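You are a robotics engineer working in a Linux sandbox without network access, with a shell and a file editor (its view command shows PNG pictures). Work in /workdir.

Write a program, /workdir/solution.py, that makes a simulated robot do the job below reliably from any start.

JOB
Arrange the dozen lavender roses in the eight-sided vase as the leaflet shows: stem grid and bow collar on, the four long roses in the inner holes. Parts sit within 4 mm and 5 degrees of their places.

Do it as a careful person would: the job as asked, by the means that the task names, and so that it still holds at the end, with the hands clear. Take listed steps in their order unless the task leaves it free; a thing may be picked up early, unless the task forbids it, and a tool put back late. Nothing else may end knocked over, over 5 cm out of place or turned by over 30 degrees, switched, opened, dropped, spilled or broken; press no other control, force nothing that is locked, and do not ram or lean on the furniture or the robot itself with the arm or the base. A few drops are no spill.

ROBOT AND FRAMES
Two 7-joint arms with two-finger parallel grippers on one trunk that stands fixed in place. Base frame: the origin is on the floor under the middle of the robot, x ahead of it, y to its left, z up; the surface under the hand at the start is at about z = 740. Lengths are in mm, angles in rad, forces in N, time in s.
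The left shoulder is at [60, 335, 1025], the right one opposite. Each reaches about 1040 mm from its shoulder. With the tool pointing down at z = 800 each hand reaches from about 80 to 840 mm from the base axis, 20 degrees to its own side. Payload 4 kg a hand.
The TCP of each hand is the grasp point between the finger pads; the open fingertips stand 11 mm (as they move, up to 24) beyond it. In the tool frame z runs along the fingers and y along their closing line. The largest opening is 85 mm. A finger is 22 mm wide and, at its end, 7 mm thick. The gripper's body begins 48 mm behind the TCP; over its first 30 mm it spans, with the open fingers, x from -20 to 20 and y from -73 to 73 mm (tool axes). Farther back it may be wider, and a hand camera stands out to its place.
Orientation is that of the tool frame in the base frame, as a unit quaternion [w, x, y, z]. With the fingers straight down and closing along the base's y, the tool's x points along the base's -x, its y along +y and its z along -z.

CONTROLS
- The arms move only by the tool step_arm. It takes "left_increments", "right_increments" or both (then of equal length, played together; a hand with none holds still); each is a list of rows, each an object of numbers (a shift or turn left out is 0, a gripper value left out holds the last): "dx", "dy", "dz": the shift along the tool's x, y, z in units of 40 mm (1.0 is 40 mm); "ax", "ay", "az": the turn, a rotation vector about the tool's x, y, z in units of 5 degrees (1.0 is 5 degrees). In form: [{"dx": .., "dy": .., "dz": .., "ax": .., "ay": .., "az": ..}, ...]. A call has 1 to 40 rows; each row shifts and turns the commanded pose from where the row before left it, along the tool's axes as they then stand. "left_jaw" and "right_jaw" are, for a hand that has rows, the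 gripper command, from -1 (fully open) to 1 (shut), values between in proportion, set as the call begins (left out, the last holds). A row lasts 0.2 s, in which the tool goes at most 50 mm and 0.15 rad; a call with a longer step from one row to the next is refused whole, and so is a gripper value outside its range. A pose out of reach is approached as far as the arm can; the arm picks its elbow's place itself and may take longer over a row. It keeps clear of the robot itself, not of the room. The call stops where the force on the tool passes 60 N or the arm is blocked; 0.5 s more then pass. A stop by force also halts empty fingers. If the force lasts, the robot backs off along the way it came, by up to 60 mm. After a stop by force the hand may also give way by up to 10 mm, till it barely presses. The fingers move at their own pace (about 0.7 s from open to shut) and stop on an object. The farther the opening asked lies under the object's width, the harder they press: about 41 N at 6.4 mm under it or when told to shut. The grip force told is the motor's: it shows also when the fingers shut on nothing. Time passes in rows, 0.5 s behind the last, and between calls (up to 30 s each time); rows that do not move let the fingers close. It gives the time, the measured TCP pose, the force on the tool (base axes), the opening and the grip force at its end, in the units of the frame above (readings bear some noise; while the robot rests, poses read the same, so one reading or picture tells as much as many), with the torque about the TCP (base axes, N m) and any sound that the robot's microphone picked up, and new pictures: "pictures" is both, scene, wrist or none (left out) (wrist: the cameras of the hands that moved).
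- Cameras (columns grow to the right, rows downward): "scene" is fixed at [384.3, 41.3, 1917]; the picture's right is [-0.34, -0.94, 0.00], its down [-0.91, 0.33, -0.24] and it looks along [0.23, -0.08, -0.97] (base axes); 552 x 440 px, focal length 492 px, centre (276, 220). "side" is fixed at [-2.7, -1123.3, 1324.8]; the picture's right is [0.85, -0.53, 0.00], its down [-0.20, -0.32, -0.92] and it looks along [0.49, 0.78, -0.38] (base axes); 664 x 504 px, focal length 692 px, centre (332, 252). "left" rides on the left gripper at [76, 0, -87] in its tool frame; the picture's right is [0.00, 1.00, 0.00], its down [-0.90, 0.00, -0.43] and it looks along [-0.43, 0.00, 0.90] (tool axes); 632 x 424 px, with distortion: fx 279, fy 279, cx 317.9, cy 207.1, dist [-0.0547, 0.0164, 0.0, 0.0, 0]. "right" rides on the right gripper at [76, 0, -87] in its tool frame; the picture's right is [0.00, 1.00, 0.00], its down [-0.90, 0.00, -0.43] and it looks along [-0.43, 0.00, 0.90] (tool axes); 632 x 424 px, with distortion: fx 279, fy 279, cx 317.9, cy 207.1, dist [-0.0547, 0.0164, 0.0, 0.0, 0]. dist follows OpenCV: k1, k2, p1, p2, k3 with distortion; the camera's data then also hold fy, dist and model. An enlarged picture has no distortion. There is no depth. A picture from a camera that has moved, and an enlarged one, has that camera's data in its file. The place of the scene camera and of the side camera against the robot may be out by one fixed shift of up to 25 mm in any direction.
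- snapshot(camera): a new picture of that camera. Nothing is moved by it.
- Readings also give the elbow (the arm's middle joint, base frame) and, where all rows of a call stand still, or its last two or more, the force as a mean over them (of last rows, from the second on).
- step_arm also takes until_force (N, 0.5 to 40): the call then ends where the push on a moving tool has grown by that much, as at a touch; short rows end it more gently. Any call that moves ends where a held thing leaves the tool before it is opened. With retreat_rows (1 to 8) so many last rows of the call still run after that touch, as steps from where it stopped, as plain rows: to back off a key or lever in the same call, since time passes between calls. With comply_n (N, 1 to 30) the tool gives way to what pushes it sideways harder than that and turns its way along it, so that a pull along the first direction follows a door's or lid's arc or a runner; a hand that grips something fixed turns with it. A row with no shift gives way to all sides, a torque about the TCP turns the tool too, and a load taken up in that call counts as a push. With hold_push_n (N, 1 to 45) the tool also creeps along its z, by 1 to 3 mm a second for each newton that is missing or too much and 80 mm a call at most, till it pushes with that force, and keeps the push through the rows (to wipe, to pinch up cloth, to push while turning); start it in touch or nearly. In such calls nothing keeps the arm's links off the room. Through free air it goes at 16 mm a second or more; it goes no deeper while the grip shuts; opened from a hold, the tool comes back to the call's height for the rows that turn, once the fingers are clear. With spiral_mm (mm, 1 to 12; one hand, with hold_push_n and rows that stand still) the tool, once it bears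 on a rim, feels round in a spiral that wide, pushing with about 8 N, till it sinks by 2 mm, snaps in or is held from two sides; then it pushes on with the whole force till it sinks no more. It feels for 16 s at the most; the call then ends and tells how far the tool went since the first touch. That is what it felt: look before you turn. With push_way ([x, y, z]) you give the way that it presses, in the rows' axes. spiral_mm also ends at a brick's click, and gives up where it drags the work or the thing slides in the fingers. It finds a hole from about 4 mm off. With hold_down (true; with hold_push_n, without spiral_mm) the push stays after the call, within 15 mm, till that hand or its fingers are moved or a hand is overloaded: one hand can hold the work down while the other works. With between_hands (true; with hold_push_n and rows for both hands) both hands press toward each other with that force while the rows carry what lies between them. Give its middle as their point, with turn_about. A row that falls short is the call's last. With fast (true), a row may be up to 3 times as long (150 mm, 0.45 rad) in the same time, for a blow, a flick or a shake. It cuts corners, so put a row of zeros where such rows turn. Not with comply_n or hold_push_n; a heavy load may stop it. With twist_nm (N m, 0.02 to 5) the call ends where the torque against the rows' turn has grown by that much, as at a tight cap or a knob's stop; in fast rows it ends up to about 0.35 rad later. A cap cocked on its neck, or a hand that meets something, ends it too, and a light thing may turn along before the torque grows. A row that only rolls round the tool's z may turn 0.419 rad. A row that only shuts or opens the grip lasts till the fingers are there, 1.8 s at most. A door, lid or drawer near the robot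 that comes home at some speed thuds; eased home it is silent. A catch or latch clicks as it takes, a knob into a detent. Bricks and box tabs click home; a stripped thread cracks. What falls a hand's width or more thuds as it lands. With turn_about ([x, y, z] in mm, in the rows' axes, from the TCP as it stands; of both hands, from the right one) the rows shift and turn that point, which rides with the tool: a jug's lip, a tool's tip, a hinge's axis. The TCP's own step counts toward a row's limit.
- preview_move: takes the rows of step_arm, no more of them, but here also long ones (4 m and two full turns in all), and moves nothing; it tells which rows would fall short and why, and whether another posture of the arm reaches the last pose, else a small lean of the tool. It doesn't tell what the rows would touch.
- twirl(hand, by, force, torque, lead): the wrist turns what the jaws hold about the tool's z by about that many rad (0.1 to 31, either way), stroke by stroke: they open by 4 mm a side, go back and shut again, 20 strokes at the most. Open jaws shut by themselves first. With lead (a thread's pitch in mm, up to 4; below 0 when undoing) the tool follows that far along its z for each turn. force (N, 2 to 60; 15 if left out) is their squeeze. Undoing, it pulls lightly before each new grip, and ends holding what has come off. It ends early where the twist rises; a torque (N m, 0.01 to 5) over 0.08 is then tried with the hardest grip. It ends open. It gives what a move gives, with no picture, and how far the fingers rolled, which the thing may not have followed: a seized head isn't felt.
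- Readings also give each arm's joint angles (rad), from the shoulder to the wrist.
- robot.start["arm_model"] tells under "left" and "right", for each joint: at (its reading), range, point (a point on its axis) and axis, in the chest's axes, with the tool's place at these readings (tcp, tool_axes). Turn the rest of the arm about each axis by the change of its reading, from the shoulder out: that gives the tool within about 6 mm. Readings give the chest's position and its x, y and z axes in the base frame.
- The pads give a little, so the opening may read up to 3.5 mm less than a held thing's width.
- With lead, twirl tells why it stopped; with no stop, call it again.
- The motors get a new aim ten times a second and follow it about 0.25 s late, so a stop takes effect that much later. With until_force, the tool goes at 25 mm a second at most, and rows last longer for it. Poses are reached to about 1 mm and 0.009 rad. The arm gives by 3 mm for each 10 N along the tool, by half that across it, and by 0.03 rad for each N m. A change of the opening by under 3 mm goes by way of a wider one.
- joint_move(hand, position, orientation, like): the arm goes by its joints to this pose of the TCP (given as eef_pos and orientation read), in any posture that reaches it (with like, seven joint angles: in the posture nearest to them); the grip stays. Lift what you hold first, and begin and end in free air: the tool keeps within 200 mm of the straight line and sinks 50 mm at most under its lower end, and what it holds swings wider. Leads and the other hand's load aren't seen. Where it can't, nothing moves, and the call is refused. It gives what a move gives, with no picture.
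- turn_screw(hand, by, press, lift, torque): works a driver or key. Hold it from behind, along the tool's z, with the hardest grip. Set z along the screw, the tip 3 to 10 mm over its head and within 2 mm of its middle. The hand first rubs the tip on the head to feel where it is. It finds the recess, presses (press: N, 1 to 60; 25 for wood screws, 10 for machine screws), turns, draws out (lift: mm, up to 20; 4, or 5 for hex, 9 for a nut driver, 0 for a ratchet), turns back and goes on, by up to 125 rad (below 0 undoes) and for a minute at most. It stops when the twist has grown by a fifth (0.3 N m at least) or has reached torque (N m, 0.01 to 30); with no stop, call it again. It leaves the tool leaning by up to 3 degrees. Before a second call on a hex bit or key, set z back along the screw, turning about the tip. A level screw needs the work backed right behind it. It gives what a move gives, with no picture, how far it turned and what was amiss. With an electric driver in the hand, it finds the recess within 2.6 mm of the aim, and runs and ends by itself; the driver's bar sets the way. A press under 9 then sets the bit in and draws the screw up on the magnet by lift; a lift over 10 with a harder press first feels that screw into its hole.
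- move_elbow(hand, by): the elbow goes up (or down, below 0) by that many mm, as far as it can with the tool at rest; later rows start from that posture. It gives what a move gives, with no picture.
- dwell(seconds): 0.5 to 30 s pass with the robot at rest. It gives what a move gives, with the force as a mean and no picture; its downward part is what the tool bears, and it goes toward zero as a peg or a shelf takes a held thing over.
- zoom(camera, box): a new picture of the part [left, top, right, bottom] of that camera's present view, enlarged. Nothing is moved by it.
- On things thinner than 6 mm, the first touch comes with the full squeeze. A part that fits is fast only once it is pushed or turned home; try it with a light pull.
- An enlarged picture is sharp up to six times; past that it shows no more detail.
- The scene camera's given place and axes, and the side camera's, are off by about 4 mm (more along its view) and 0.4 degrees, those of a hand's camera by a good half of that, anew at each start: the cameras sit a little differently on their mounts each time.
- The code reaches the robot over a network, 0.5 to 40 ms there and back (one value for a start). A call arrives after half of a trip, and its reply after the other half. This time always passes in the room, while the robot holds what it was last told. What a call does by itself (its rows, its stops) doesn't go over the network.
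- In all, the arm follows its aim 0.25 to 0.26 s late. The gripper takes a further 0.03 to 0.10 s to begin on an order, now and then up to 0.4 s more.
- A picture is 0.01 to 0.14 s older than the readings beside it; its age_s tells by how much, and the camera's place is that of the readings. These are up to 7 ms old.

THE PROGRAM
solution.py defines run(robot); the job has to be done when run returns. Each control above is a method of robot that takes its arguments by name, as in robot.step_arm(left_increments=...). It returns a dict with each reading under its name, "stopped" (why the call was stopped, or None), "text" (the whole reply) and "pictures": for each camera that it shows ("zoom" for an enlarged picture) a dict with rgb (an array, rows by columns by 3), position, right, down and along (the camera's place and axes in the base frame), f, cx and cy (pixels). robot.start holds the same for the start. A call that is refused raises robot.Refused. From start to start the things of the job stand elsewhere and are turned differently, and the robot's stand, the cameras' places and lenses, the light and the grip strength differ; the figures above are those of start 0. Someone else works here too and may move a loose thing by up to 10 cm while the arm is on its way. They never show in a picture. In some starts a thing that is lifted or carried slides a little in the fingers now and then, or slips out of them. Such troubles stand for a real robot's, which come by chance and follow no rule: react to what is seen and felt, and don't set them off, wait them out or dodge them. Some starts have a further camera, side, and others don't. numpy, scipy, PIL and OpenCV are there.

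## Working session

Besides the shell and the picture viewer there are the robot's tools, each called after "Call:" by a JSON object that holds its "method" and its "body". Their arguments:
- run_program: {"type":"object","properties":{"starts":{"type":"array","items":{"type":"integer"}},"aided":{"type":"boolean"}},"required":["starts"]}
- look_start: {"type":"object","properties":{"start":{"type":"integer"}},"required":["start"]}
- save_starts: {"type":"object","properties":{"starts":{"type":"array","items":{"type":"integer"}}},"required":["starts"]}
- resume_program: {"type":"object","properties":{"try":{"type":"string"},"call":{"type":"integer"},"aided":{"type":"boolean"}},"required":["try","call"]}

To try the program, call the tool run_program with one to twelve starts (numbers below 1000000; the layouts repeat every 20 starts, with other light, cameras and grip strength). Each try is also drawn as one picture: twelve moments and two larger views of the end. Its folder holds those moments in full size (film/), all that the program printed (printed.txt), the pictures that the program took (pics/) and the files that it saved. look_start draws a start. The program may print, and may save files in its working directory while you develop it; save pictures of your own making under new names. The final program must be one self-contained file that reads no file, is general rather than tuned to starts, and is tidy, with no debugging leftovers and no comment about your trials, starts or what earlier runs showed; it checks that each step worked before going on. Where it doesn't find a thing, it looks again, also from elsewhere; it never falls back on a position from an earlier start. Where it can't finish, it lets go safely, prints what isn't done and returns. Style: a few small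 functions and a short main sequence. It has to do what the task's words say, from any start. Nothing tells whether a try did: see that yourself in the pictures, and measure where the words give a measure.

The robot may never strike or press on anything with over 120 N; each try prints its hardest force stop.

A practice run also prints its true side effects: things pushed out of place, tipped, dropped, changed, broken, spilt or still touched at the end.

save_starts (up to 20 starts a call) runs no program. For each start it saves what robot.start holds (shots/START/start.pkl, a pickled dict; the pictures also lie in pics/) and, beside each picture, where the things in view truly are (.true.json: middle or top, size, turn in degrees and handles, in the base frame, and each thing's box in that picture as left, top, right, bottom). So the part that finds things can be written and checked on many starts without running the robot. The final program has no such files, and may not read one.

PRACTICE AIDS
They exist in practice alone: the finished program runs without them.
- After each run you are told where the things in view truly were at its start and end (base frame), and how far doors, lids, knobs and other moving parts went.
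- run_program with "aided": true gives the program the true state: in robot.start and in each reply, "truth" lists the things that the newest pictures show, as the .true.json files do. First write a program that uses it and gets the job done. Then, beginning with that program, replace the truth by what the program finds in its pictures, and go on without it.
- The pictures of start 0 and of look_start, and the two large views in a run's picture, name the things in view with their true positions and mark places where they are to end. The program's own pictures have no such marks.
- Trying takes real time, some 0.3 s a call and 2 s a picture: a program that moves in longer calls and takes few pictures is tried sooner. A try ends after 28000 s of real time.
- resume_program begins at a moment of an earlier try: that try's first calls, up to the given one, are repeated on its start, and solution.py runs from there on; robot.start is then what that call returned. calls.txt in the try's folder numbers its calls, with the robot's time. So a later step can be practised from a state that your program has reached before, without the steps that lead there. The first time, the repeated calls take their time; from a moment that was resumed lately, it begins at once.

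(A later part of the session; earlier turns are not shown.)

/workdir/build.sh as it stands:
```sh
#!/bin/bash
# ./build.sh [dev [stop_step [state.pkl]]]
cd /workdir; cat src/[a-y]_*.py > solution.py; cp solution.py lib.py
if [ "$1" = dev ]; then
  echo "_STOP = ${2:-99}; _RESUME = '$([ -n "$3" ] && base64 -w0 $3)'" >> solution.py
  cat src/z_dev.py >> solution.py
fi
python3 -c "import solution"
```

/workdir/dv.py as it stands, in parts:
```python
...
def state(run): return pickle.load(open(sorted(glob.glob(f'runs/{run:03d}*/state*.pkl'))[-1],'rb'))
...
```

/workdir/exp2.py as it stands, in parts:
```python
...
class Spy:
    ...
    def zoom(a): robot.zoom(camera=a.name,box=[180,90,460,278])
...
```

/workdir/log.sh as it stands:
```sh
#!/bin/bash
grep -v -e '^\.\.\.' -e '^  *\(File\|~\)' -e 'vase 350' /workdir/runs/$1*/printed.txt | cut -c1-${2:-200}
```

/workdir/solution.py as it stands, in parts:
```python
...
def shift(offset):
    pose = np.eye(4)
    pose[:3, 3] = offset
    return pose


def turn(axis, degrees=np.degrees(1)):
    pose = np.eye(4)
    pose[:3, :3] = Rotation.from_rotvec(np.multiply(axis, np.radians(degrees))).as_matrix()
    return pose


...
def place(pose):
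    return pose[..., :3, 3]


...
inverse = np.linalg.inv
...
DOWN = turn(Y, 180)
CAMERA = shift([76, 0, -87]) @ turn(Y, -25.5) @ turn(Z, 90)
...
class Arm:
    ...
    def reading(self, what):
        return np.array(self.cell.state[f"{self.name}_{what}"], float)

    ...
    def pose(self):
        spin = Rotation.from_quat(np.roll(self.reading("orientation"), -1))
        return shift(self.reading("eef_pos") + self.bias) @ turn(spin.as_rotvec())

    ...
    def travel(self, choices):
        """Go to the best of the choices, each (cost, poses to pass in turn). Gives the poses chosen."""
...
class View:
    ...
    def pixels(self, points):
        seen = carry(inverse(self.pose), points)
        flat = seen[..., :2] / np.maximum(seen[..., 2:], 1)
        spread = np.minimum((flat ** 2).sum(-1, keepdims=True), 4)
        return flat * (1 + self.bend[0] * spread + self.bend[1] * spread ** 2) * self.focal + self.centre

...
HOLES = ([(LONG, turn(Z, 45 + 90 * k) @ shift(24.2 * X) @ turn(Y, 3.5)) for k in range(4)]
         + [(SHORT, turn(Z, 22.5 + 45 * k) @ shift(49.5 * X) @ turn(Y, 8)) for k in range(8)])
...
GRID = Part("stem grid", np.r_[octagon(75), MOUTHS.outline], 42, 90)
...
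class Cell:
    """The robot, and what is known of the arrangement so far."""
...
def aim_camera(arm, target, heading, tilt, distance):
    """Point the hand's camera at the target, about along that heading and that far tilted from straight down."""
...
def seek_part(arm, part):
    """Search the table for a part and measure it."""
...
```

```bash
cd /workdir && ./log.sh 018_start1 190 | head -330; ls runs/018_start1 runs/018_start1/film; ls runs/018_start1/pics | wc -l
```

```text
===== 0/0 step 0 calibrate <[439.  143.9 940. ] [6. 0. 0.]>
7/4 match_part  stem grid 450 -> (0.72 <[291.  139.9 782. ] [24.  0.  0.]>)
      TRUE ribbo(380,796,853 y180 t0)
7/4 match_part  stem grid 450 -> (0.59 <[289.  129.9 782. ] [21.  0.  0.]>)
20/8 match_part  stem grid 60 -> (0.63 <[293.  139.9 782. ] [24.  0.  0.]>)
20/8 fit_part  stem grid -> (<[292.9 139.  781.2] [22.6  0.   0. ]> 0.99)
33/17 fit_part  stem grid -> (<[291.4 140.8 770.8] [23.1 -0.7 -0.6]> 0.17)
      TRUE stem (268,122,774 y-69 t0)
33/17 !!!!! SETBACK the views of the grid disagree
33/19 match_part  stem grid 450 -> (0.65 <[265.  119.9 782. ] [21.  0.  0.]>)
33/19 match_part  stem grid 450 -> (0.66 <[263.  111.9 782. ] [21.  0.  0.]>)
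44/22 match_part  stem grid 60 -> (0.68 <[269.  121.9 782. ] [21.  0.  0.]>)
44/22 fit_part  stem grid -> (<[268.4 121.5 781.4] [21.6  0.   0. ]> 1.00)
53/28 fit_part  stem grid -> (<[266.5 122.6 776.3] [20.7  0.4 -0.3]> 0.94)
57/31 match_part  stem grid 450 -> (0.62 <[271.  115.9 782. ] [21.  0.  0.]>)
      TRUE folde(463,-408,775 y-90 t0)
57/31 match_part  stem grid 450 -> (0.66 <[263.  111.9 782. ] [21.  0.  0.]>)
80/38 match_part  stem grid 60 -> (0.67 <[269.  123.9 782. ] [21.  0.  0.]>)
80/38 fit_part  stem grid -> (<[268.2 124.  786.6] [21.6  0.   0. ]> 0.99)
96/47 fit_part  stem grid -> (<[267.9 122.1 783.6] [22.2  0.3  0.1]> 0.94)
===== 96/47 step 1 fit_grid <[439.  143.9 940. ] [6. 0. 0.]>
96/49 match_part  vase 450 -> (0.20 <[  85.  -288.1  940. ] [3. 0. 0.]>)
96/49 match_part  vase 450 -> (0.63 <[647.  139.9 940. ] [24.  0.  0.]>)
103/52 match_part  vase 60 -> (0.34 <[647.  113.9 940. ] [33.  0.  0.]>)
103/52 fit_part  vase -> (<[645.3 113.  942. ] [30.4  0.   0. ]> 0.24)
106/54 match_part  vase 450 -> (0.73 <[439.  143.9 940. ] [6. 0. 0.]>)
108/56 match_part  vase 60 -> (0.66 <[439.  143.9 940. ] [6. 0. 0.]>)
108/56 fit_part  vase -> (<[439.2 144.1 938.3] [5. 0. 0.]> 0.86)
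108/58 match_part  stem grid 450 -> (0.71 <[267.  121.9 782. ] [21.  0.  0.]>)
108/58 match_part  stem grid 450 -> (0.29 <[631.  137.9 782. ] [75.  0.  0.]>)
116/61 match_part  stem grid 60 -> (0.67 <[267.  123.9 782. ] [21.  0.  0.]>)
116/61 fit_part  stem grid -> (<[266.9 123.7 782. ] [22.2  0.   0. ]> 0.99)
120/65 fit_part  stem grid -> (<[267.1 122.8 781.8] [22.2  0.   0. ]> 0.88)
    123/66 glide touch False [266.7 123.8 809.2] left [-0.2  0.1  0.3] F [-0.4 -0.2 -0.5] w 29.5
127/69 take left 29 17 -> <[266.8 123.7 809.4] [-172.8    0.2 -179.9]>
      TRUE stem (267,124,904 y-66 t0)
142/75 fit_part  vase -> (<[440.7 144.8 938.5] [5. 0. 0.]> 0.50)
      TRUE stem (440,143,1056 y-83 t1)
142/77 part_in_hand left stem grid -> <[ 0.3  0.2 28.1] [162.4  -0.7 179.5]>
    146/79 glide touch False [ 439.8  143.7 1017.8] left [0.6 0.2 0.4] F [-0.6  0.6 -3.8] w 16.4
    148/80 glide touch False [ 439.5  143.5 1001.9] left [ 0.6  0.1 -0.3] F [-0.8  0.3 -5. ] w 16.4
    149/81 glide touch False [439.3 144.4 990.5] left [0.6 1.  0. ] F [-0.8  0.3 -3.8] w 16.4
    151/82 glide touch True [439.1 142.  973.6] left [ 0.4 -0.9  5.2] F [-0.7  0.6 -2.7] w 16.4
161/88 match_part  stem grid 60 -> (0.61 <[439.2 144.1 944.3] [6. 0. 0.]>)
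      TRUE stem (440,142,938 y-86 t0)
161/88 fit_part  stem grid -> (<[438.5 143.4 945.8] [5.1 0.  0. ]> 0.97)
===== 161/88 step 2 fit_collar <[438.5 143.4 945.8] [5.1 0.  0. ]>
161/90 match_part  bow collar 450 -> (0.49 <[619.  143.9 770.4] [0. 0. 0.]>)
161/90 match_part  bow collar 450 -> (0.77 <[623.  129.9 770.4] [0. 0. 0.]>)
164/92 match_part  bow collar 60 -> (0.71 <[621.  141.9 770.4] [0. 0. 0.]>)
      TRUE rose (856,164,873 y-87 t0)
164/92 turn_to_bow  -> <[621.  141.9 770.4] [90.5  0.   0. ]>
164/92 fit_part  bow collar -> (<[621.8 141.6 770.5] [90.7  0.   0. ]> 0.85)
173/97 fit_part  bow collar -> (<[622.2 141.8 771.6] [90.7  0.   0. ]> 0.76)
    175/98 glide touch False [629.9 215.  778.9] left [-0.5  0.9 -0.6] F [ 0.5  0.2 -0.8] w 27.4
179/101 take left 26.50 14.50 -> <[630.4 214.3 779.5] [ -6.8   0.1 180. ]>
      TRUE bow c(632,140,886 y91 t1) short(474,261,754 y1 t87)
199/108 fit_part  grid on the vase -> (<[441.6 145.3 943.5] [5.1 0.  0. ]> 0.35)
      TRUE bow c(431,141,1056 y-84 t1)
199/110 part_in_hand left bow collar -> <[ 2.8 72.3  8.3] [-104.8   -0.   179.4]>
    204/112 glide touch False [ 429.2   73.  1001.1] left [ 0.1  1.4 -0.3] F [ 0.5 -0.3 -0.9] w 14.2
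    206/113 glide touch False [428.4  70.8 986.8] left [-0.5 -0.1  0. ] F [-0.2 -0.3 -0.3] w 14.2
    207/114 glide touch False [428.5  70.9 974.9] left [-0.8 -0.5  0.2] F [ 0.  -0.4 -0.1] w 14.2
    208/115 glide touch True [429.   71.8 968.6] left [-0.6 -0.1  4. ] F [ 0.5 -0.7  0.1] w 14.2
217/121 match_part  bow collar 60 -> (0.64 <[438.5 145.4 948.3] [0. 0. 0.]>)
      TRUE bow c(434,144,933 y-91 t0)
217/121 turn_to_bow  -> <[438.5 145.4 948.3] [-90.5   0.    0. ]>
217/121 fit_part  bow collar -> (<[438.9 145.2 947.4] [-90.6   0.    0. ]> 0.79)
the bow collar sits askew
===== 217/121 step 3 plant_next <[438.5 143.4 945.8] [5.1 0.  0. ]>
231/127 seek_rose left 699.00 -> (Rose699<[942.3 426.5 743.5] [-179.5   -1.8    0. ]> 385.00 0)
    237/132 glide touch False [557.2 424.2 767.5] left [-0.6  0.9  1. ] F [ 0.5  0.1 -0.2] w 18.9
242/135 take left 19 6.30 -> <[557.2 424.3 767.5] [-179.3   -1.9  180. ]>
      TRUE long (599,422,884 y-180 t88)
249/138 fit_part  grid on the vase -> (<[441.3 143.7 944. ] [5.1 0.  0. ]> 0.33)
      TRUE long (384,331,1330 y-83 t4)
249/139 held <[-383.6   -0.    12. ] [  0.   -0.8 180. ]>
252/141 stem_shows  5 -> True
      TRUE long (403,175,1327 y-83 t4)
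    253/142 glide touch False [ 399.1  192.2 1348. ] left [0.2 0.1 0.3] F [ 0.6  0.  -0.7] w 6.2
    254/143 glide touch False [ 399.2  191.2 1333.2] left [-0.5  0.2 -0.4] F [-0.2  0.3 -0.5] w 6.2
    256/144 glide touch False [ 401.2  189.7 1308.1] left [ 0.  -0.1  0.1] F [ 0.1 -0.5 -0.3] w 6.2
    263/145 glide touch True [ 408.7  183.8 1143.7] left [-1.   1.2 27.6] F [-0.1 -0.6  0.4] w 6.2
266/147 insert_rose left 1 -> None
      TRUE long (413,168,1109 y-83 t4)
266/148 stem_shows  207.00 -> True
===== 266/148 step 4 plant_next <[438.5 143.4 945.8] [5.1 0.  0. ]>
278/154 seek_rose left 699.00 -> (Rose699<[940.2 519.6 743.5] [-179.1   -1.8    0. ]> 385.00 0)
    284/159 glide touch False [556.  512.4 766. ] left [ 0.2 -0.2 -0.5] F [ 0.2 -0.1 -0.1] w 19.7
288/162 take left 19 6.30 -> <[555.6 513.4 766.2] [-179.2   -1.7  180. ]>
      TRUE long (599,513,885 y179 t88)
298/166 fit_part  grid on the vase -> (<[440.7 143.7 944.3] [5.1 0.  0. ]> 0.34)
      TRUE long (509,333,1328 y-104 t4)
298/167 held <[-385.2    0.    12.5] [  0.   -0.8 180. ]>
301/169 stem_shows  5 -> True
      TRUE long (471,183,1327 y-104 t4)
    302/170 glide touch False [ 474.4  198.4 1348.5] left [ 0.3  0.4 -0.6] F [ 0.5  0.3 -1. ] w 5.8
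    303/171 glide touch False [ 473.2  197.6 1335.6] left [0.1 0.6 0.2] F [ 0.2 -0.2 -0.3] w 5.8
    305/172 glide touch False [ 472.7  196.4 1308.3] left [ 0.1  0.5 -0.8] F [ 0.8 -0.4 -0.3] w 5.8
    312/173 glide touch True [ 467.8  190.2 1166.6] left [ 2.9  2.6 48.7] F [-0.5 -0.6 -1.8] w 5.8
319/175 insert_rose SETBACK the stem did not find its hole
      TRUE long (511,339,1328 y-104 t5)
319/175 !!!!! SETBACK the stem did not find its hole
322/178 fit_part  grid on the vase -> (<[441.  144.4 944.3] [5.1 0.  0. ]> 0.29)
      TRUE long (491,343,1328 y-97 t4)
327/181 match_part  grid on the vase 450 -> (0.52 <[439.  143.9 946. ] [3. 0. 0.]>)
      TRUE long (341,584,1099 y-77 t90)
327/181 match_part  grid on the vase 450 -> (0.67 <[437.  131.9 946. ] [3. 0. 0.]>)
332/183 match_part  grid on the vase 60 -> (0.53 <[439.  141.9 946. ] [3. 0. 0.]>)
332/183 fit_part  grid on the vase -> (<[440.8 144.3 944.4] [3.4 0.  0. ]> 0.93)
332/183 held <[-385.2    0.    12.5] [  0.   -0.8 180. ]>
332/183 insert_rose SETBACK the vase has been moved
332/183 !!!!! SETBACK the vase has been moved
   REFUSED joint_move it found no way there; nothing moved
   REFUSED joint_move it found no way there; nothing moved
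   REFUSED joint_move it found no way there; nothing moved
   REFUSED joint_move it found no way there; nothing moved
   REFUSED joint_move it found no way there; nothing moved
   REFUSED joint_move it found no way there; nothing moved
340/186 fit_part  grid on the vase -> (<[440.3 144.3 944.7] [3.4 0.  0. ]> 0.85)
      TRUE long (474,345,1326 y-90 t4)
340/187 held <[-387.2   -0.    14.3] [  0.   -0.6 180. ]>
343/189 stem_shows  5 -> True
    344/190 glide touch False [ 472.5  199.4 1350.2] left [-0.8 -0.   0.4] F [-0.2 -0.1 -1. ] w 5.8
    345/191 glide touch False [ 471.4  198.6 1336.5] left [-0.9  0.1  0.8] F [-0.4 -0.4 -0.4] w 5.8
    347/192 glide touch False [ 470.9  197.1 1308.6] left [-0.5 -0.2 -0.8] F [ 0.3 -0.8 -0.7] w 5.8
    353/193 glide touch True [ 466.1  192.2 1189.4] left [ 2.2  2.5 70.9] F [-0.5 -0.1 -0.3] w 6.2
359/195 insert_rose SETBACK the stem did not find its hole
359/195 !!!!! SETBACK the stem did not find its hole
362/198 fit_part  grid on the vase -> (<[441.1 144.7 944.9] [3.4 0.  0. ]> 0.78)
      TRUE long (495,343,1328 y-99 t5)
362/199 held <[-387.3   -0.    19.1] [  0.    0.1 180. ]>
364/201 stem_shows  5 -> True
      TRUE long (474,184,1327 y-99 t4)
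    366/202 glide touch False [ 475.1  199.4 1349.6] left [-0.5 -0.1 -0.4] F [-0.4 -0.2  0.4] w 6.1
    367/203 glide touch False [ 475.6  199.3 1336.5] left [-0.7  0.2  0.3] F [-0.5 -0.1 -1.2] w 6.1
    369/204 glide touch False [ 474.9  198.7 1309.6] left [-0.3  1.1 -0.3] F [ 0.1 -0.1 -1.1] w 6.4
    372/205 glide touch True [ 472.5  195.8 1240.3] left [  5.6   8.2 121.7] F [-1.  -0.7 -3.5] w 6.4
378/207 insert_rose SETBACK the stem did not find its hole
378/207 !!!!! SETBACK the stem did not find its hole
380/210 fit_part  grid on the vase -> (<[441.7 144.7 944.6] [3.4 0.  0. ]> 0.67)
380/211 held <[-387.3   -0.    20.5] [  0.    0.4 180. ]>
383/213 stem_shows  5 -> True
    384/214 glide touch False [ 475.1  199.3 1349.7] left [-0.4  0.4 -0.4] F [ 0.2  1.2 -1.2] w 6.0
    385/215 glide touch False [ 475.5  199.9 1336.6] left [0.1 1.  0.3] F [-0.1 -0.5 -1.4] w 6.0
    387/216 glide touch False [ 473.7  197.5 1309.2] left [ 0.   0.2 -0.8] F [ 0.2 -0.4 -0.4] w 6.0
    394/217 glide touch True [ 468.3  191.9 1174.9] left [ 2.3  2.4 56. ] F [-1.  -0.4  0.1] w 6.0
400/219 insert_rose SETBACK the stem did not find its hole
      TRUE long (415,171,1108 y-82 t5)
400/219 !!!!! SETBACK the stem did not find its hole
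403/222 fit_part  grid on the vase -> (<[442.  145.7 944.7] [3.4 0.  0. ]> 0.67)
403/223 held <[-387.2   -0.    23.4] [  0.    0.7 180. ]>
405/225 stem_shows  5 -> True
    407/226 glide touch False [ 475.5  200.3 1349.7] left [-0.1  0.8 -0.5] F [ 0.7  0.3 -1. ] w 6.0
    408/227 glide touch False [ 474.9  198.7 1336.3] left [-0.2 -0.5 -0.2] F [-0.4  0.2 -1.1] w 6.0
    410/228 glide touch False [ 473.6  198.5 1311. ] left [-0.5  0.1  0.6] F [-0.1  0.6 -1.1] w 6.0
    417/229 glide touch True [ 466.7  189.4 1145.6] left [ 0.1 -0.5 27.3] F [-0.4  0.1  1. ] w 6.0
420/231 insert_rose left 0 -> None
      TRUE long (465,174,1108 y-102 t5)
420/232 stem_shows  207.00 -> True
===== 420/232 step 5 plant_next <[440.8 144.3 944.4] [3.4 0.  0. ]>
441/241 seek_rose right 699.00 -> (Rose699<[ 944.2 -144.9  743.5] [179.5  -1.8   0. ]> 385.00 0)
    446/246 glide touch True [ 560.1 -142.5  770.1] left [ 0.3 -0.4  3.6] F [-0.1  0.5  0.4] w 18.9
450/249 take right 19 6.30 -> <[ 560.  -142.4  770.1] [ 179.7   -1.8 -179.9]>
      TRUE long (600,-143,881 y-179 t88)
456/252 fit_part  grid on the vase -> (<[438.9 144.8 945.4] [3.4 0.  0. ]> 0.26)
      TRUE long (535,-41,1322 y111 t3)
465/257 match_part  grid on the vase 450 -> (0.46 <[437.  145.9 946. ] [6. 0. 0.]>)
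      TRUE long (354,-271,1096 y120 t91)
465/257 match_part  grid on the vase 450 -> (0.61 <[439.  133.9 946. ] [3. 0. 0.]>)
470/259 match_part  grid on the vase 60 -> (0.47 <[439.  145.9 946. ] [6. 0. 0.]>)
470/259 fit_part  grid on the vase -> (<[440.8 144.9 945.5] [5.5 0.  0. ]> 0.89)
470/259 held <[-384.9   -0.    14.3] [  0.  -0. 180.]>
470/259 insert_rose SETBACK the vase has been moved
470/259 !!!!! SETBACK the vase has been moved
483/263 fit_part  grid on the vase -> (<[439.  144.9 945.1] [5.5 0.  0. ]> 0.83)
483/264 held <[-390.9    0.     9.4] [  0.   -1.4 180. ]>
485/266 stem_shows  5 -> True
      TRUE long (481,105,1328 y111 t4)
    486/267 glide touch False [ 486.1   95.4 1353.6] left [ 0.5 -0.3 -0.6] F [-0.4  0.8 -0.8] w 6.0
    488/268 glide touch False [ 485.6   95.4 1340.3] left [ 1.  -0.6 -0.3] F [ 0.   0.6 -0.9] w 6.0
    489/269 glide touch False [ 483.4   96.8 1315.3] left [ 0.6 -0.4  0.7] F [-0.1 -0.1 -0.1] w 6.0
    497/270 glide touch True [ 474.3  104.9 1148.9] left [ 0.4  0.4 26.6] F [-0.5 -0.1  0.1] w 6.0
500/272 insert_rose right 3 -> None
      TRUE long (469,116,1108 y110 t5)
500/273 stem_shows  207.00 -> True
===== 500/273 step 6 plant_next <[440.8 144.9 945.5] [5.5 0.  0. ]>
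515/280 seek_rose right 699.00 -> (Rose699<[ 942.2 -234.9  743.5] [179.1  -1.8   0. ]> 385.00 0)
    520/285 glide touch True [ 558.  -231.5  770.2] left [ 0.3 -0.2  3.7] F [-0.4 -0.7  0.8] w 19.7
524/288 take right 19 6.30 -> <[ 558.1 -231.5  770.3] [ 179.7   -1.9 -179.9]>
      TRUE long (598,-232,882 y-180 t88)
533/291 fit_part  grid on the vase -> (<[438.9 145.  945.2] [5.5 0.  0. ]> 0.83)
      TRUE long (371,-52,1320 y76 t4)
533/292 held <[-392.8    0.     9.5] [  0.   -0.7 180. ]>
536/294 stem_shows  5 -> True
      TRUE long (408,103,1329 y76 t4)
    537/295 glide touch False [ 405.4   93.  1355.6] left [-0.5  0.2 -1. ] F [ 0.6  0.2 -0.4] w 6.2
    538/296 glide touch False [ 408.2   93.3 1342.8] left [ 0.4  0.1 -0.4] F [ 0.7 -0.2  0.1] w 6.2
    540/297 glide touch False [ 409.6   94.4 1317.2] left [0.8 0.  0.1] F [ 0.3 -1.2 -0.9] w 6.2
    547/298 glide touch True [ 414.9  101.1 1150.9] left [-1.1 -2.3 25.7] F [0.6 0.8 2.1] w 6.2
550/300 insert_rose right 2 -> None
      TRUE long (419,113,1108 y74 t5)
550/301 stem_shows  207.00 -> True
===== 550/301 step 7 plant_next <[440.8 144.9 945.5] [5.5 0.  0. ]>
570/309 seek_rose right 499.00 -> (Rose499<[220.1 -34.1 743.5] [-0.3 -2.5 -0. ]> 305.00 0)
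    576/314 glide touch True [524.9 -40.8 770.3] left [ 0.7 -0.6  2.3] F [ 0.  -1.   0.8] w 18.3
580/317 take right 19 6.30 -> <[524.6 -39.8 770.5] [ -0.7  -2.4 179.8]>
      TRUE short(467,-39,880 y10 t87)
590/321 fit_part  grid on the vase -> (<[439.2 144.8 945. ] [5.5 0.  0. ]> 0.80)
      TRUE short(586,-36,1226 y111 t8)
590/322 held <[-305.4   -0.    13.1] [  0.   -0.7 180. ]>
592/324 stem_shows  5 -> True
      TRUE short(529,111,1227 y111 t9)
    594/325 glide touch False [ 538.3  101.3 1266. ] left [ 1.  -0.2 -0.1] F [ 0.1 -0.3  0.2] w 5.9
    595/326 glide touch False [ 535.8  103.4 1251.8] left [ 0.3  1.6 -0.4] F [ 1.1  0.6 -1. ] w 5.9
    597/327 glide touch False [ 531.8  102.7 1226.7] left [-0.4  1.3  0. ] F [ 0.3  0.5 -0.5] w 5.9
    599/328 glide touch True [ 528.4  102.6 1202.9] left [ 21.   -6.5 166.6] F [ 0.2  0.1 -0.4] w 5.9
603/330 insert_rose SETBACK the stem did not find its hole
      TRUE bow c(437,145,933 y-92 t0) short(586,-38,1229 y109 t9)
603/330 !!!!! SETBACK the stem did not find its hole
605/333 fit_part  grid on the vase -> (<[439.8 144.  944.9] [5.5 0.  0. ]> 0.76)
605/334 held <[-307.5    0.    18.4] [  0.    0.2 180. ]>
608/336 stem_shows  5 -> True
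    609/337 glide touch False [ 538.9  101.  1268.2] left [ 1.   0.2 -0.2] F [-0.1  0.2 -2. ] w 5.9
    610/338 glide touch False [ 534.8  100.4 1254.2] left [-0.  -0.2 -0.4] F [-0.9  0.1 -1.3] w 5.9
    612/339 glide touch False [ 532.1  101.6 1227.8] left [ 0.6  0.  -1.3] F [ 0.3  0.9 -0.8] w 5.9
    614/340 glide touch True [ 525.8  103.8 1184.7] left [ 19.6  -5.7 145.2] F [-0.6  0.8 -2.1] w 5.9
619/342 insert_rose SETBACK the stem did not find its hole
619/342 !!!!! SETBACK the stem did not find its hole
622/345 fit_part  grid on the vase -> (<[439.6 144.  945.1] [5.5 0.  0. ]> 0.79)
622/346 held <[-307.5    0.    24.2] [  0.    1.2 180. ]>
624/348 stem_shows  5 -> True
    625/349 glide touch False [ 538.5   99.3 1268.4] left [ 0.5 -1.2 -0.3] F [-0.7  0.2 -0.8] w 5.9
    626/350 glide touch False [ 536.9  100.4 1255. ] left [ 0.4 -0.6  0.1] F [ 0.2 -1.  -0.7] w 5.9
    628/351 glide touch False [ 533.3  102.2 1229.9] left [ 0.4 -0.2  0.9] F [ 0.1  0.2 -1. ] w 5.9
    630/352 glide touch True [ 527.3  105.7 1187.3] left [ 20.1  -4.4 149. ] F [-0.8  1.4 -2.6] w 5.9
635/354 insert_rose SETBACK the stem did not find its hole
635/354 !!!!! SETBACK the stem did not find its hole
637/357 fit_part  grid on the vase -> (<[439.9 144.  944.9] [5.5 0.  0. ]> 0.78)
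637/358 held <[-307.4    0.    27.7] [  0.    1.9 180. ]>
640/360 stem_shows  5 -> True
    641/361 glide touch False [ 538.   100.5 1269.3] left [ 0.1 -0.3  0.3] F [ 0.  -0.2 -0.8] w 5.9
    642/362 glide touch False [ 535.5  101.9 1255.4] left [-0.4  0.1  0.4] F [ 0.3 -0.1 -0.4] w 5.9
    644/363 glide touch False [ 532.6  102.9 1229.3] left [-0.1  0.1  0.2] F [-0.1  0.  -0.6] w 5.9
    647/364 glide touch True [ 526.   103.6 1184.9] left [ 18.4  -6.3 146. ] F [-0.4  1.3 -0.9] w 5.9
652/366 insert_rose SETBACK the stem did not find its hole
      TRUE short(589,-39,1229 y110 t9)
652/366 !!!!! SETBACK the stem did not find its hole
654/369 fit_part  grid on the vase -> (<[439.9 143.9 944.9] [5.5 0.  0. ]> 0.78)
654/370 held <[-305.2    0.    33. ] [  0.    2.8 180. ]>
656/372 stem_shows  5 -> True
    657/373 glide touch False [ 537.5  100.3 1267.1] left [-0.4 -0.1 -0.2] F [-1.  -0.4 -0.5] w 5.9
    658/374 glide touch False [ 536.4  101.1 1254. ] left [-0.6  0.5  0.7] F [ 0.8  0.  -0.7] w 5.9
    660/375 glide touch False [ 533.8  101.5 1228.6] left [-0.4  0.4  1.5] F [-0.8  0.9 -0.2] w 5.9
    662/376 glide touch True [ 531.7  102.3 1202.7] left [ 23.8  -7.6 166.2] F [-2.   0.3 -4.5] w 5.9
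666/378 insert_rose SETBACK the stem did not find its hole
      TRUE short(588,-40,1223 y113 t10)
666/378 !!!!! SETBACK the stem did not find its hole
668/381 fit_part  grid on the vase -> (<[439.4 144.3 944.9] [5.5 0.  0. ]> 0.74)
668/382 held <[-309.1    0.    36.4] [  0.   4. 180.]>
671/384 stem_shows  5 -> True
    672/385 glide touch False [ 537.1  102.9 1271.3] left [-0.3 -0.2 -0.6] F [-0.4  0.1 -0.9] w 5.9
    673/386 glide touch False [ 535.6  103.8 1257.8] left [-0.2 -0.2 -0.5] F [ 0.2 -0.3 -0.5] w 5.9
    674/387 glide touch False [ 532.3  105.3 1232.5] left [-0.2  0.2 -0.2] F [-0.9  0.4 -0.1] w 5.9
    677/388 glide touch True [ 527.8  106.4 1203.6] left [ 20.6  -5.8 161.3] F [-0.8  0.2 -2.7] w 5.9
681/390 insert_rose SETBACK the stem did not find its hole
681/390 !!!!! SETBACK the stem did not find its hole
GAVE UP the stem did not find its hole
mounts [('left', array([-1.4,  0.5, -1.6]), '<[-2.4  0.1  3.1] [-0.6  0.2  0.2]>'), ('right', array([0. , 0. , 5.7]), '<[ 1.8 -0.7  3.8] [ 0.7 -0.6  0.5]>')] real 1017 cpu 64
END eight(441,143,840 y-86 t0) stem (442,143,938 y-86 t0) bow c(437,144,933 y-92 t0) long (467,172,1108 y-101 t5) long (416,170,1108 y-83 t5) long (470,115,1108 y110 t5) long (420,111,1108 y
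runs/018_start1:
calls.txt
film
film.png
pics
printed.txt
solution.py
state00_0.pkl
state01_47.pkl
state02_88.pkl
state03_121.pkl
state04_148.pkl
state05_232.pkl
state06_273.pkl
state07_301.pkl

runs/018_start1/film:
00_0s.png
01_34s.png
02_72s.png
03_103s.png
04_138s.png
05_194s.png
06_242s.png
07_327s.png
08_454s.png
09_554s.png
10_647s.png
11_681s.png
218
```

```bash
cd /workdir && sed -n '318,345p' runs/018_start1/calls.txt | cut -c1-150; ls runs/018_start1/pics | grep png | tail -32 | tr '\n' ' '; cat mont.py vis.py; ls start0/pics pics | head -40
```

```text
318 583.6 s joint_move
319 586.1 s joint_move
320 590.2 s joint_move
321 590.2 s zoom
322 590.3 s snapshot
323 592.5 s step_arm
324 592.5 s zoom
325 593.8 s step_arm
326 594.9 s step_arm
327 596.6 s step_arm
328 598.6 s step_arm
329 600.8 s step_arm
330 603.0 s step_arm
331 603.8 s joint_move
332 605.3 s joint_move
333 605.3 s zoom
334 605.3 s snapshot
335 607.5 s step_arm
336 607.5 s zoom
337 608.9 s step_arm
338 610.0 s step_arm
339 611.7 s step_arm
340 614.5 s step_arm
341 617.0 s step_arm
342 619.1 s step_arm
343 620.0 s joint_move
344 621.5 s joint_move
345 621.5 s zoom
308_zoom.png 309_left.png 311_zoom.png 319_zoom.png 323_right.png 329_right.png 338_zoom.png 339_left.png 341_zoom.png 348_zoom.png 354_right.png 360_right.png 370_zoom.png 371_left.png 373_zoom.png 382_zoom.png 383_left.png 385_zoom.png 395_zoom.png 396_left.png 398_zoom.png 407_zoom.png 408_left.png 410_zoom.png 420_zoom.png 421_left.png 423_zoom.png 432_zoom.png 433_left.png 435_zoom.png 443_side.png 444_scene.png import sys
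from PIL import Image
# usage: mont.py out cols scale files...
out,cols,sc=sys.argv[1],int(sys.argv[2]),float(sys.argv[3])
ims=[Image.open(f).convert('RGB') for f in sys.argv[4:]]
ims=[i.resize((int(i.width*sc),int(i.height*sc)),Image.LANCZOS) for i in ims]
w=max(i.width for i in ims);h=max(i.height for i in ims)
W=Image.new('RGB',(w*cols,h*((len(ims)+cols-1)//cols)))
for k,i in enumerate(ims): W.paste(i,(w*(k%cols),h*(k//cols)))
W.save(out)
import numpy as np, cv2, json
from scipy.spatial.transform import Rotation as Rot
from scipy.optimize import least_squares
from PIL import Image
def load(f):
    d=json.load(open(f[:-4]+'.json'));d={k:(np.array(v) if isinstance(v,list) else v) for k,v in d.items()}
    d['rgb']=np.array(Image.open(f).convert('RGB'));return d
class View:
    def __init__(s,pic,mount=np.zeros(6)):
        s.rgb=pic['rgb'];s.img=np.log(cv2.GaussianBlur(s.rgb.astype(np.float32),(0,0),0.8)+12)
        s.R0=Rot.from_matrix(np.array([pic['right'],pic['down'],pic['along']]).T).as_matrix();s.c0=np.array(pic['position'],float)
        s.f=np.array([pic['f'],pic.get('fy',pic['f'])]);s.pp=np.array([pic['cx'],pic['cy']])-0.5;s.k=pic.get('dist',[0,0])[:2]
        s.mount(mount)
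    def mount(s,m):
        s.c=s.c0+s.R0@m[:3];s.R=s.R0@Rot.from_rotvec(m[3:]).as_matrix();return s
    def px(s,P):
        v=(np.asarray(P)-s.c)@s.R;u=v[...,:2]/np.maximum(v[...,2:],1);r=np.minimum((u**2).sum(-1,keepdims=True),4)
        return u*(1+s.k[0]*r+s.k[1]*r*r)*s.f+s.pp
    def at(s,uv,img=None):
        uv=uv.astype(np.float32)
        return cv2.remap(s.img if img is None else img,uv[...,0],uv[...,1],cv2.INTER_LINEAR,borderMode=cv2.BORDER_REPLICATE)
    def edges(s,P,T,reach):
        u=s.px(P);t=s.px(P+T)-u;n=t[:,::-1]*[1,-1];n/=np.linalg.norm(n,axis=1)[:,None]
        o=np.arange(-reach,reach+.01,.25);L=u[:,None]+o[:,None]*n[:,None]
        g=np.linalg.norm(s.at(L+n[:,None])-s.at(L-n[:,None]),axis=2)
        k=(g*(1-.5*(o/reach)**2)).argmax(1);st=g[np.arange(len(g)),k]
        return u+o[k,None]*n,n,(st>0.08)&(k>0)&(k<len(o)-1)
def circle(r,n,c=(0,0,0)):
    a=np.arange(n)*2*np.pi/n
    return np.c_[r*np.cos(a),r*np.sin(a),0*a]+c,np.c_[-np.sin(a),np.cos(a),0*a]
def octagon(r,n=12,z=0):
    c=circle(r,8,(0,0,z))[0];d=np.roll(c,-1,0)-c;t=np.linspace(.06,.94,n)
    return (c[:,None]+t[:,None]*d[:,None]).reshape(-1,3),np.repeat(d/np.linalg.norm(d[0]),n,0)
def join(parts): return tuple(np.concatenate(x) for x in zip(*parts))
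def Rz(a): return Rot.from_euler('z',a,degrees=True).as_matrix()
def grid_model(R=75,ro=49.6,ri=24.2,rh=6.7):
    H=[Rz(45+90*k)@[ri,0,0] for k in range(4)]+[Rz(22.5+45*k)@[ro,0,0] for k in range(8)]
    return join([octagon(R)]+[circle(rh,16,h) for h in H])
pics:
a.png
b.png
m0.png
m1.png

start0/pics:
000_left.json
000_left.png
000_right.json
000_right.png
000_scene.json
000_scene.png
000_side.json
000_side.png
```

View /workdir/runs/018_start1/film.png

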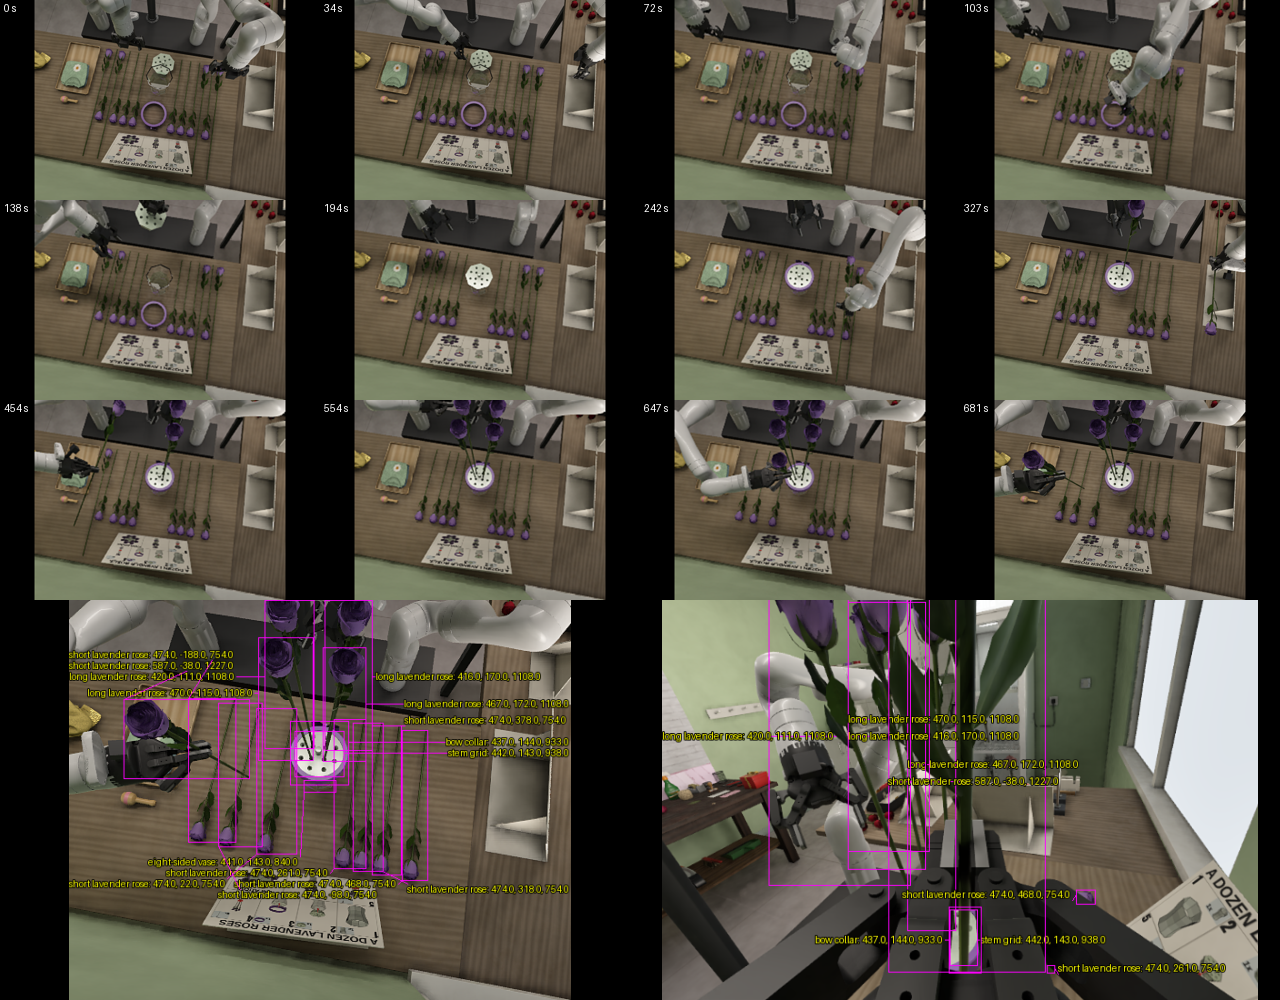

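```bash
cd /workdir && ls runs/018_start1/pics | grep png | head -40 | tr '\n' ' '; P=runs/018_start1/pics; python3 mont.py /tmp/m.png 2 1 $(ls $P/*zoom.png | sed -n '5,8p') $P/373_zoom.png $P/370_zoom.png
```

```text
000_left.png 000_right.png 000_scene.png 000_side.png 001_right.png 005_scene.png 010_zoom.png 014_zoom.png 018_zoom.png 021_zoom.png 022_right.png 023_scene.png 027_zoom.png 030_zoom.png 032_zoom.png 035_zoom.png 036_left.png 038_scene.png 048_zoom.png 050_zoom.png 053_zoom.png 060_zoom.png 061_left.png 062_scene.png 066_zoom.png 068_left.png 071_zoom.png 072_left.png 073_scene.png 077_zoom.png 081_left.png 094_zoom.png 095_left.png 096_zoom.png 109_zoom.png 110_left.png 111_scene.png 113_zoom.png 119_left.png 132_zoom.png 
```

View /tmp/m.png

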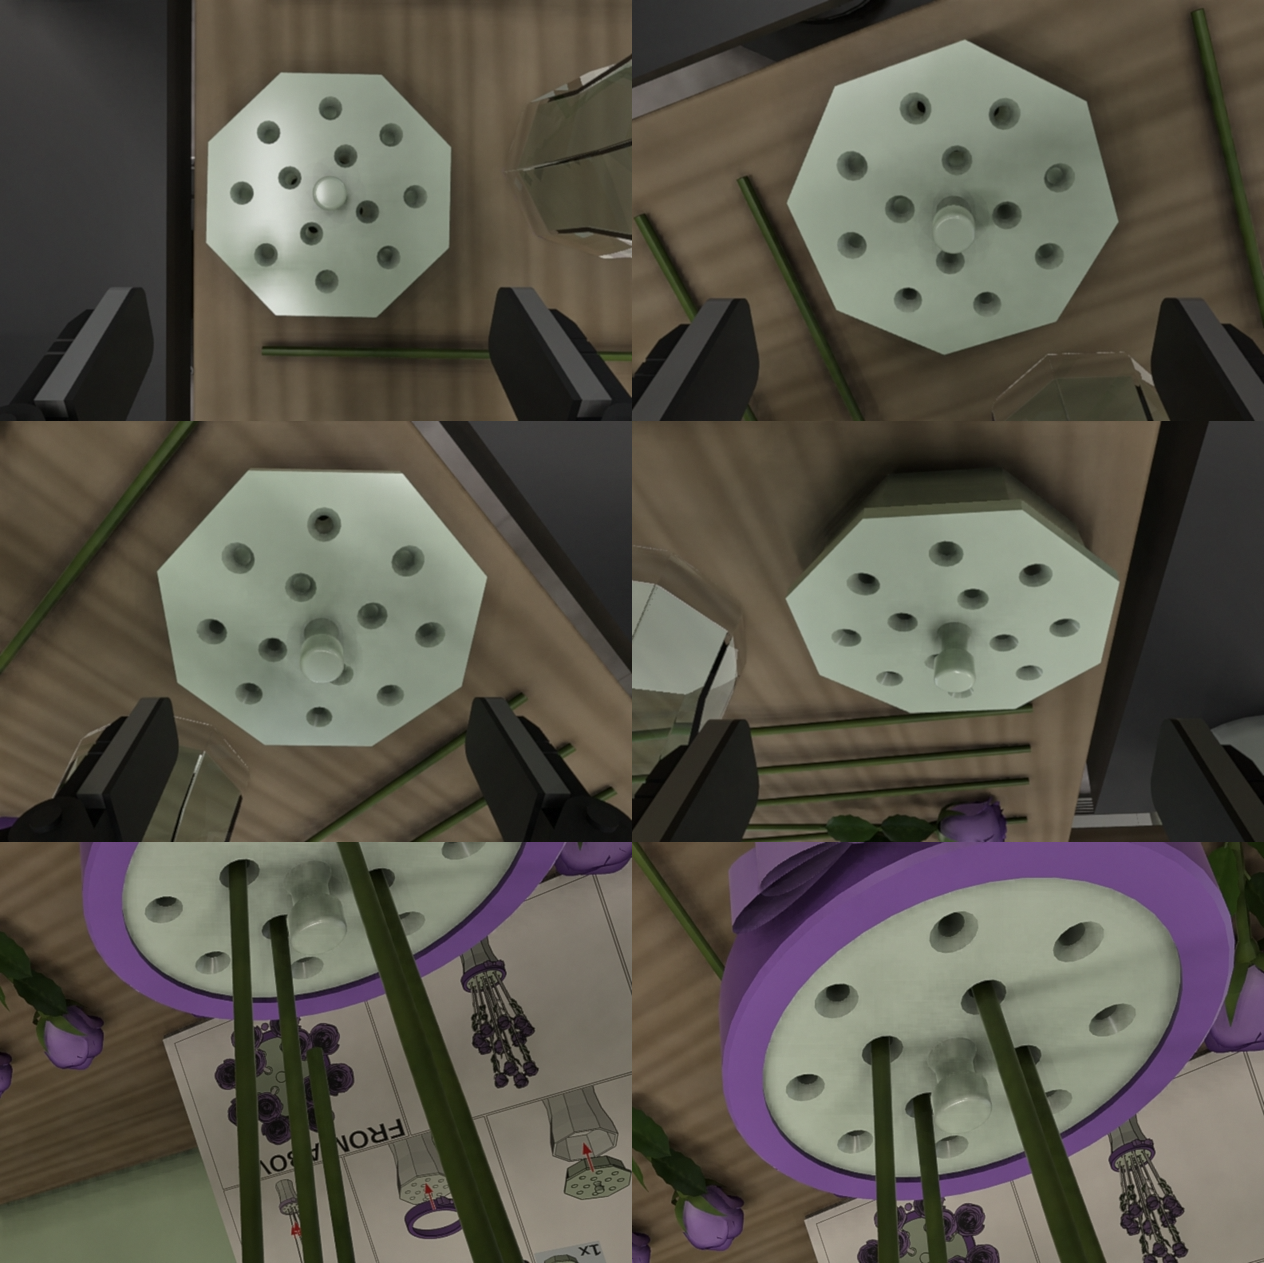

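```bash
cd /workdir && ./build.sh && cat > exp3.py <<'EOF'

import pickle
def run(robot):
    cell = Cell(robot); out = []
    def grab(arm, point, radius, tag):
        arm.lens.pose = arm.pose @ CAMERA
        corner = arm.lens.pose[:3, :3] @ [1.5 * radius, radius, 0]
        box = np.clip(arm.lens.pixels([point - corner, point + corner]), 0, arm.lens.logs.shape[1::-1])
        r = robot.zoom(camera=arm.name, box=box.astype(int).ravel().tolist())
        out.append(dict(arm=arm.name, tag=tag, pic=r["pictures"]["zoom"], pose=arm.pose, q=arm.reading("joint angles"), truth=[t for t in r.get("truth") or [] if t["name"].startswith("stem")]))
    for arm in (cell.arms[-1], cell.arms[1]):
        grid = seek_part(arm, GRID)
        aim_camera(arm, place(grid), -45 * arm.side, 30, 180)
        robot.dwell(seconds=2)
        grid = seek_part(arm, GRID)
        for heading, tilt, distance in ((-60, 15, 300), (-20, 20, 260), (-20, 35, 190), (20, 15, 180), (45, 30, 190), (45, 45, 330), (85, 60, 260), (85, 15, 400), (85, 15, 190), (130, 40, 230), (130, 15, 300), (175, 15, 200), (175, 35, 280), (220, 15, 250)):
            try:
                aim_camera(arm, place(grid), -heading * arm.side, tilt, distance)
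            except Setback as e:
                print(arm.name, heading, tilt, e); continue
            grab(arm, place(grid), 95, (heading, tilt, distance))
        grid = seek_part(arm, GRID)
        for h in ((0, 4, 8) if arm.side > 0 else (1, 6, 10)):
            m = grid @ HOLES[h][1]
            try:
                arm.travel([(0, [m @ turn(Z, yaw) @ DOWN @ shift(-200 * Z) @ inverse(CAMERA)]) for yaw in range(0, 360, 20)])
            except Setback as e:
                print(arm.name, h, e); continue
            grab(arm, place(grid), 95, ("all", h)); grab(arm, place(m), 22, ("bore", h))
    pickle.dump(out, open("cal.pkl", "wb"))
    print(cell.state["time"])
EOF
cat exp3.py >> solution.py
```

```text
(no output)
```

Call:
{"method": "run_program", "body": {"starts": [1,0], "aided": true}}

```text
start 1: the program ran to its end; ended at 266 s after 135 calls; force stops 0; side effects: none; picture: runs/019_start1/film.png
truly, at the start (base frame, mm): eight-sided vase middle [441.0, 143.0, 840.0], turned -86.0 degrees; stem grid middle [292.0, 140.0, 774.0], turned -68.0 degrees; bow collar middle [630.0, 140.0, 755.0], turned 90.0 degrees; long lavender rose middle [596.0, 512.0, 754.0], turned 180.0 degrees; long lavender rose middle [596.0, 423.0, 754.0], turned 180.0 degrees; long lavender rose middle [596.0, -143.0, 754.0], turned 180.0 degrees; long lavender rose middle [596.0, -232.0, 754.0], turned 180.0 degrees; short lavender rose middle [474.0, 468.0, 754.0], turned 0.0 degrees; short lavender rose middle [474.0, 378.0, 754.0], turned 0.0 degrees; short lavender rose middle [474.0, 318.0, 754.0], turned 0.0 degrees; short lavender rose middle [474.0, 258.0, 754.0], turned 0.0 degrees; short lavender rose middle [474.0, 22.0, 754.0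], turned 0.0 degrees; short lavender rose middle [474.0, -38.0, 754.0], turned 0.0 degrees; short lavender rose middle [474.0, -98.0, 754.0], turned 0.0 degrees; short lavender rose middle [474.0, -188.0, 754.0], turned 0.0 degrees
truly, at the end (base frame, mm): eight-sided vase middle [441.0, 143.0, 840.0], turned -86.0 degrees; stem grid middle [292.0, 140.0, 774.0], turned -68.0 degrees; bow collar middle [630.0, 140.0, 755.0], turned 90.0 degrees; long lavender rose middle [596.0, 512.0, 754.0], turned 180.0 degrees; long lavender rose middle [596.0, 423.0, 754.0], turned 180.0 degrees; long lavender rose middle [596.0, -143.0, 754.0], turned 180.0 degrees; long lavender rose middle [596.0, -232.0, 754.0], turned 180.0 degrees; short lavender rose middle [474.0, 468.0, 754.0], turned 0.0 degrees; short lavender rose middle [474.0, 378.0, 754.0], turned 0.0 degrees; short lavender rose middle [474.0, 318.0, 754.0], turned 0.0 degrees; short lavender rose middle [474.0, 258.0, 754.0], turned 0.0 degrees; short lavender rose middle [474.0, 22.0, 754.0], turned 0.0 degrees; short lavender rose middle [474.0, -38.0, 754.0], turned 0.0 degrees; short lavender rose middle [474.0, -98.0, 754.0], turned 0.0 degrees; short lavender rose middle [474.0, -188.0, 754.0], turned 0.0 degrees; folded baby t-shirt middle [463.0, -408.0, 775.0], turned -90.0 degrees
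right 10 the right arm finds no clear way
left 130 40 the left arm finds no clear way
left 4 the left arm finds no clear way
266.1

start 0: the program ran to its end; ended at 243 s after 127 calls; force stops 0; side effects: none; picture: runs/019_start0/film.png
truly, at the start (base frame, mm): eight-sided vase middle [550.0, -10.0, 840.0], turned -68.0 degrees; stem grid middle [391.0, -12.0, 774.0], turned -70.0 degrees; bow collar middle [730.0, -10.0, 755.0], turned 90.0 degrees; long lavender rose middle [696.0, 362.0, 754.0], turned 180.0 degrees; long lavender rose middle [696.0, 273.0, 754.0], turned 180.0 degrees; long lavender rose middle [696.0, -293.0, 754.0], turned 180.0 degrees; long lavender rose middle [695.0, -382.0, 754.0], turned 180.0 degrees; short lavender rose middle [574.0, 318.0, 754.0], turned 0.0 degrees; short lavender rose middle [574.0, 228.0, 754.0], turned 0.0 degrees; short lavender rose middle [574.0, 168.0, 754.0], turned 0.0 degrees; short lavender rose middle [574.0, 108.0, 754.0], turned 0.0 degrees; short lavender rose middle [574.0, -128.0, 754.0], turned 0.0 degrees; short lavender rose middle [574.0, -188.0, 754.0], turned 0.0 degrees; short lavender rose middle [574.0, -248.0, 754.0], turned 0.0 degrees; short lavender rose middle [574.0, -338.0, 754.0], turned 0.0 degrees
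truly, at the end (base frame, mm): eight-sided vase middle [550.0, -10.0, 840.0], turned -68.0 degrees; stem grid middle [391.0, -12.0, 774.0], turned -70.0 degrees; bow collar middle [730.0, -10.0, 755.0], turned 90.0 degrees; long lavender rose middle [696.0, 362.0, 754.0], turned 180.0 degrees; long lavender rose middle [696.0, 273.0, 754.0], turned 180.0 degrees; long lavender rose middle [696.0, -293.0, 754.0], turned 180.0 degrees; long lavender rose middle [695.0, -382.0, 754.0], turned 180.0 degrees; short lavender rose middle [574.0, 318.0, 754.0], turned 0.0 degrees; short lavender rose middle [574.0, 228.0, 754.0], turned 0.0 degrees; short lavender rose middle [574.0, 168.0, 754.0], turned 0.0 degrees; short lavender rose middle [574.0, 108.0, 754.0], turned 0.0 degrees; short lavender rose middle [574.0, -128.0, 754.0], turned 0.0 degrees; short lavender rose middle [574.0, -188.0, 754.0], turned 0.0 degrees; short lavender rose middle [574.0, -248.0, 754.0], turned 0.0 degrees; short lavender rose middle [574.0, -338.0, 754.0], turned 0.0 degrees; folded baby t-shirt middle [563.0, -558.0, 775.0], turned -90.0 degrees
right 10 the right arm finds no clear way
left 130 40 the left arm finds no clear way
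left 4 the left arm finds no clear way
243.2
```

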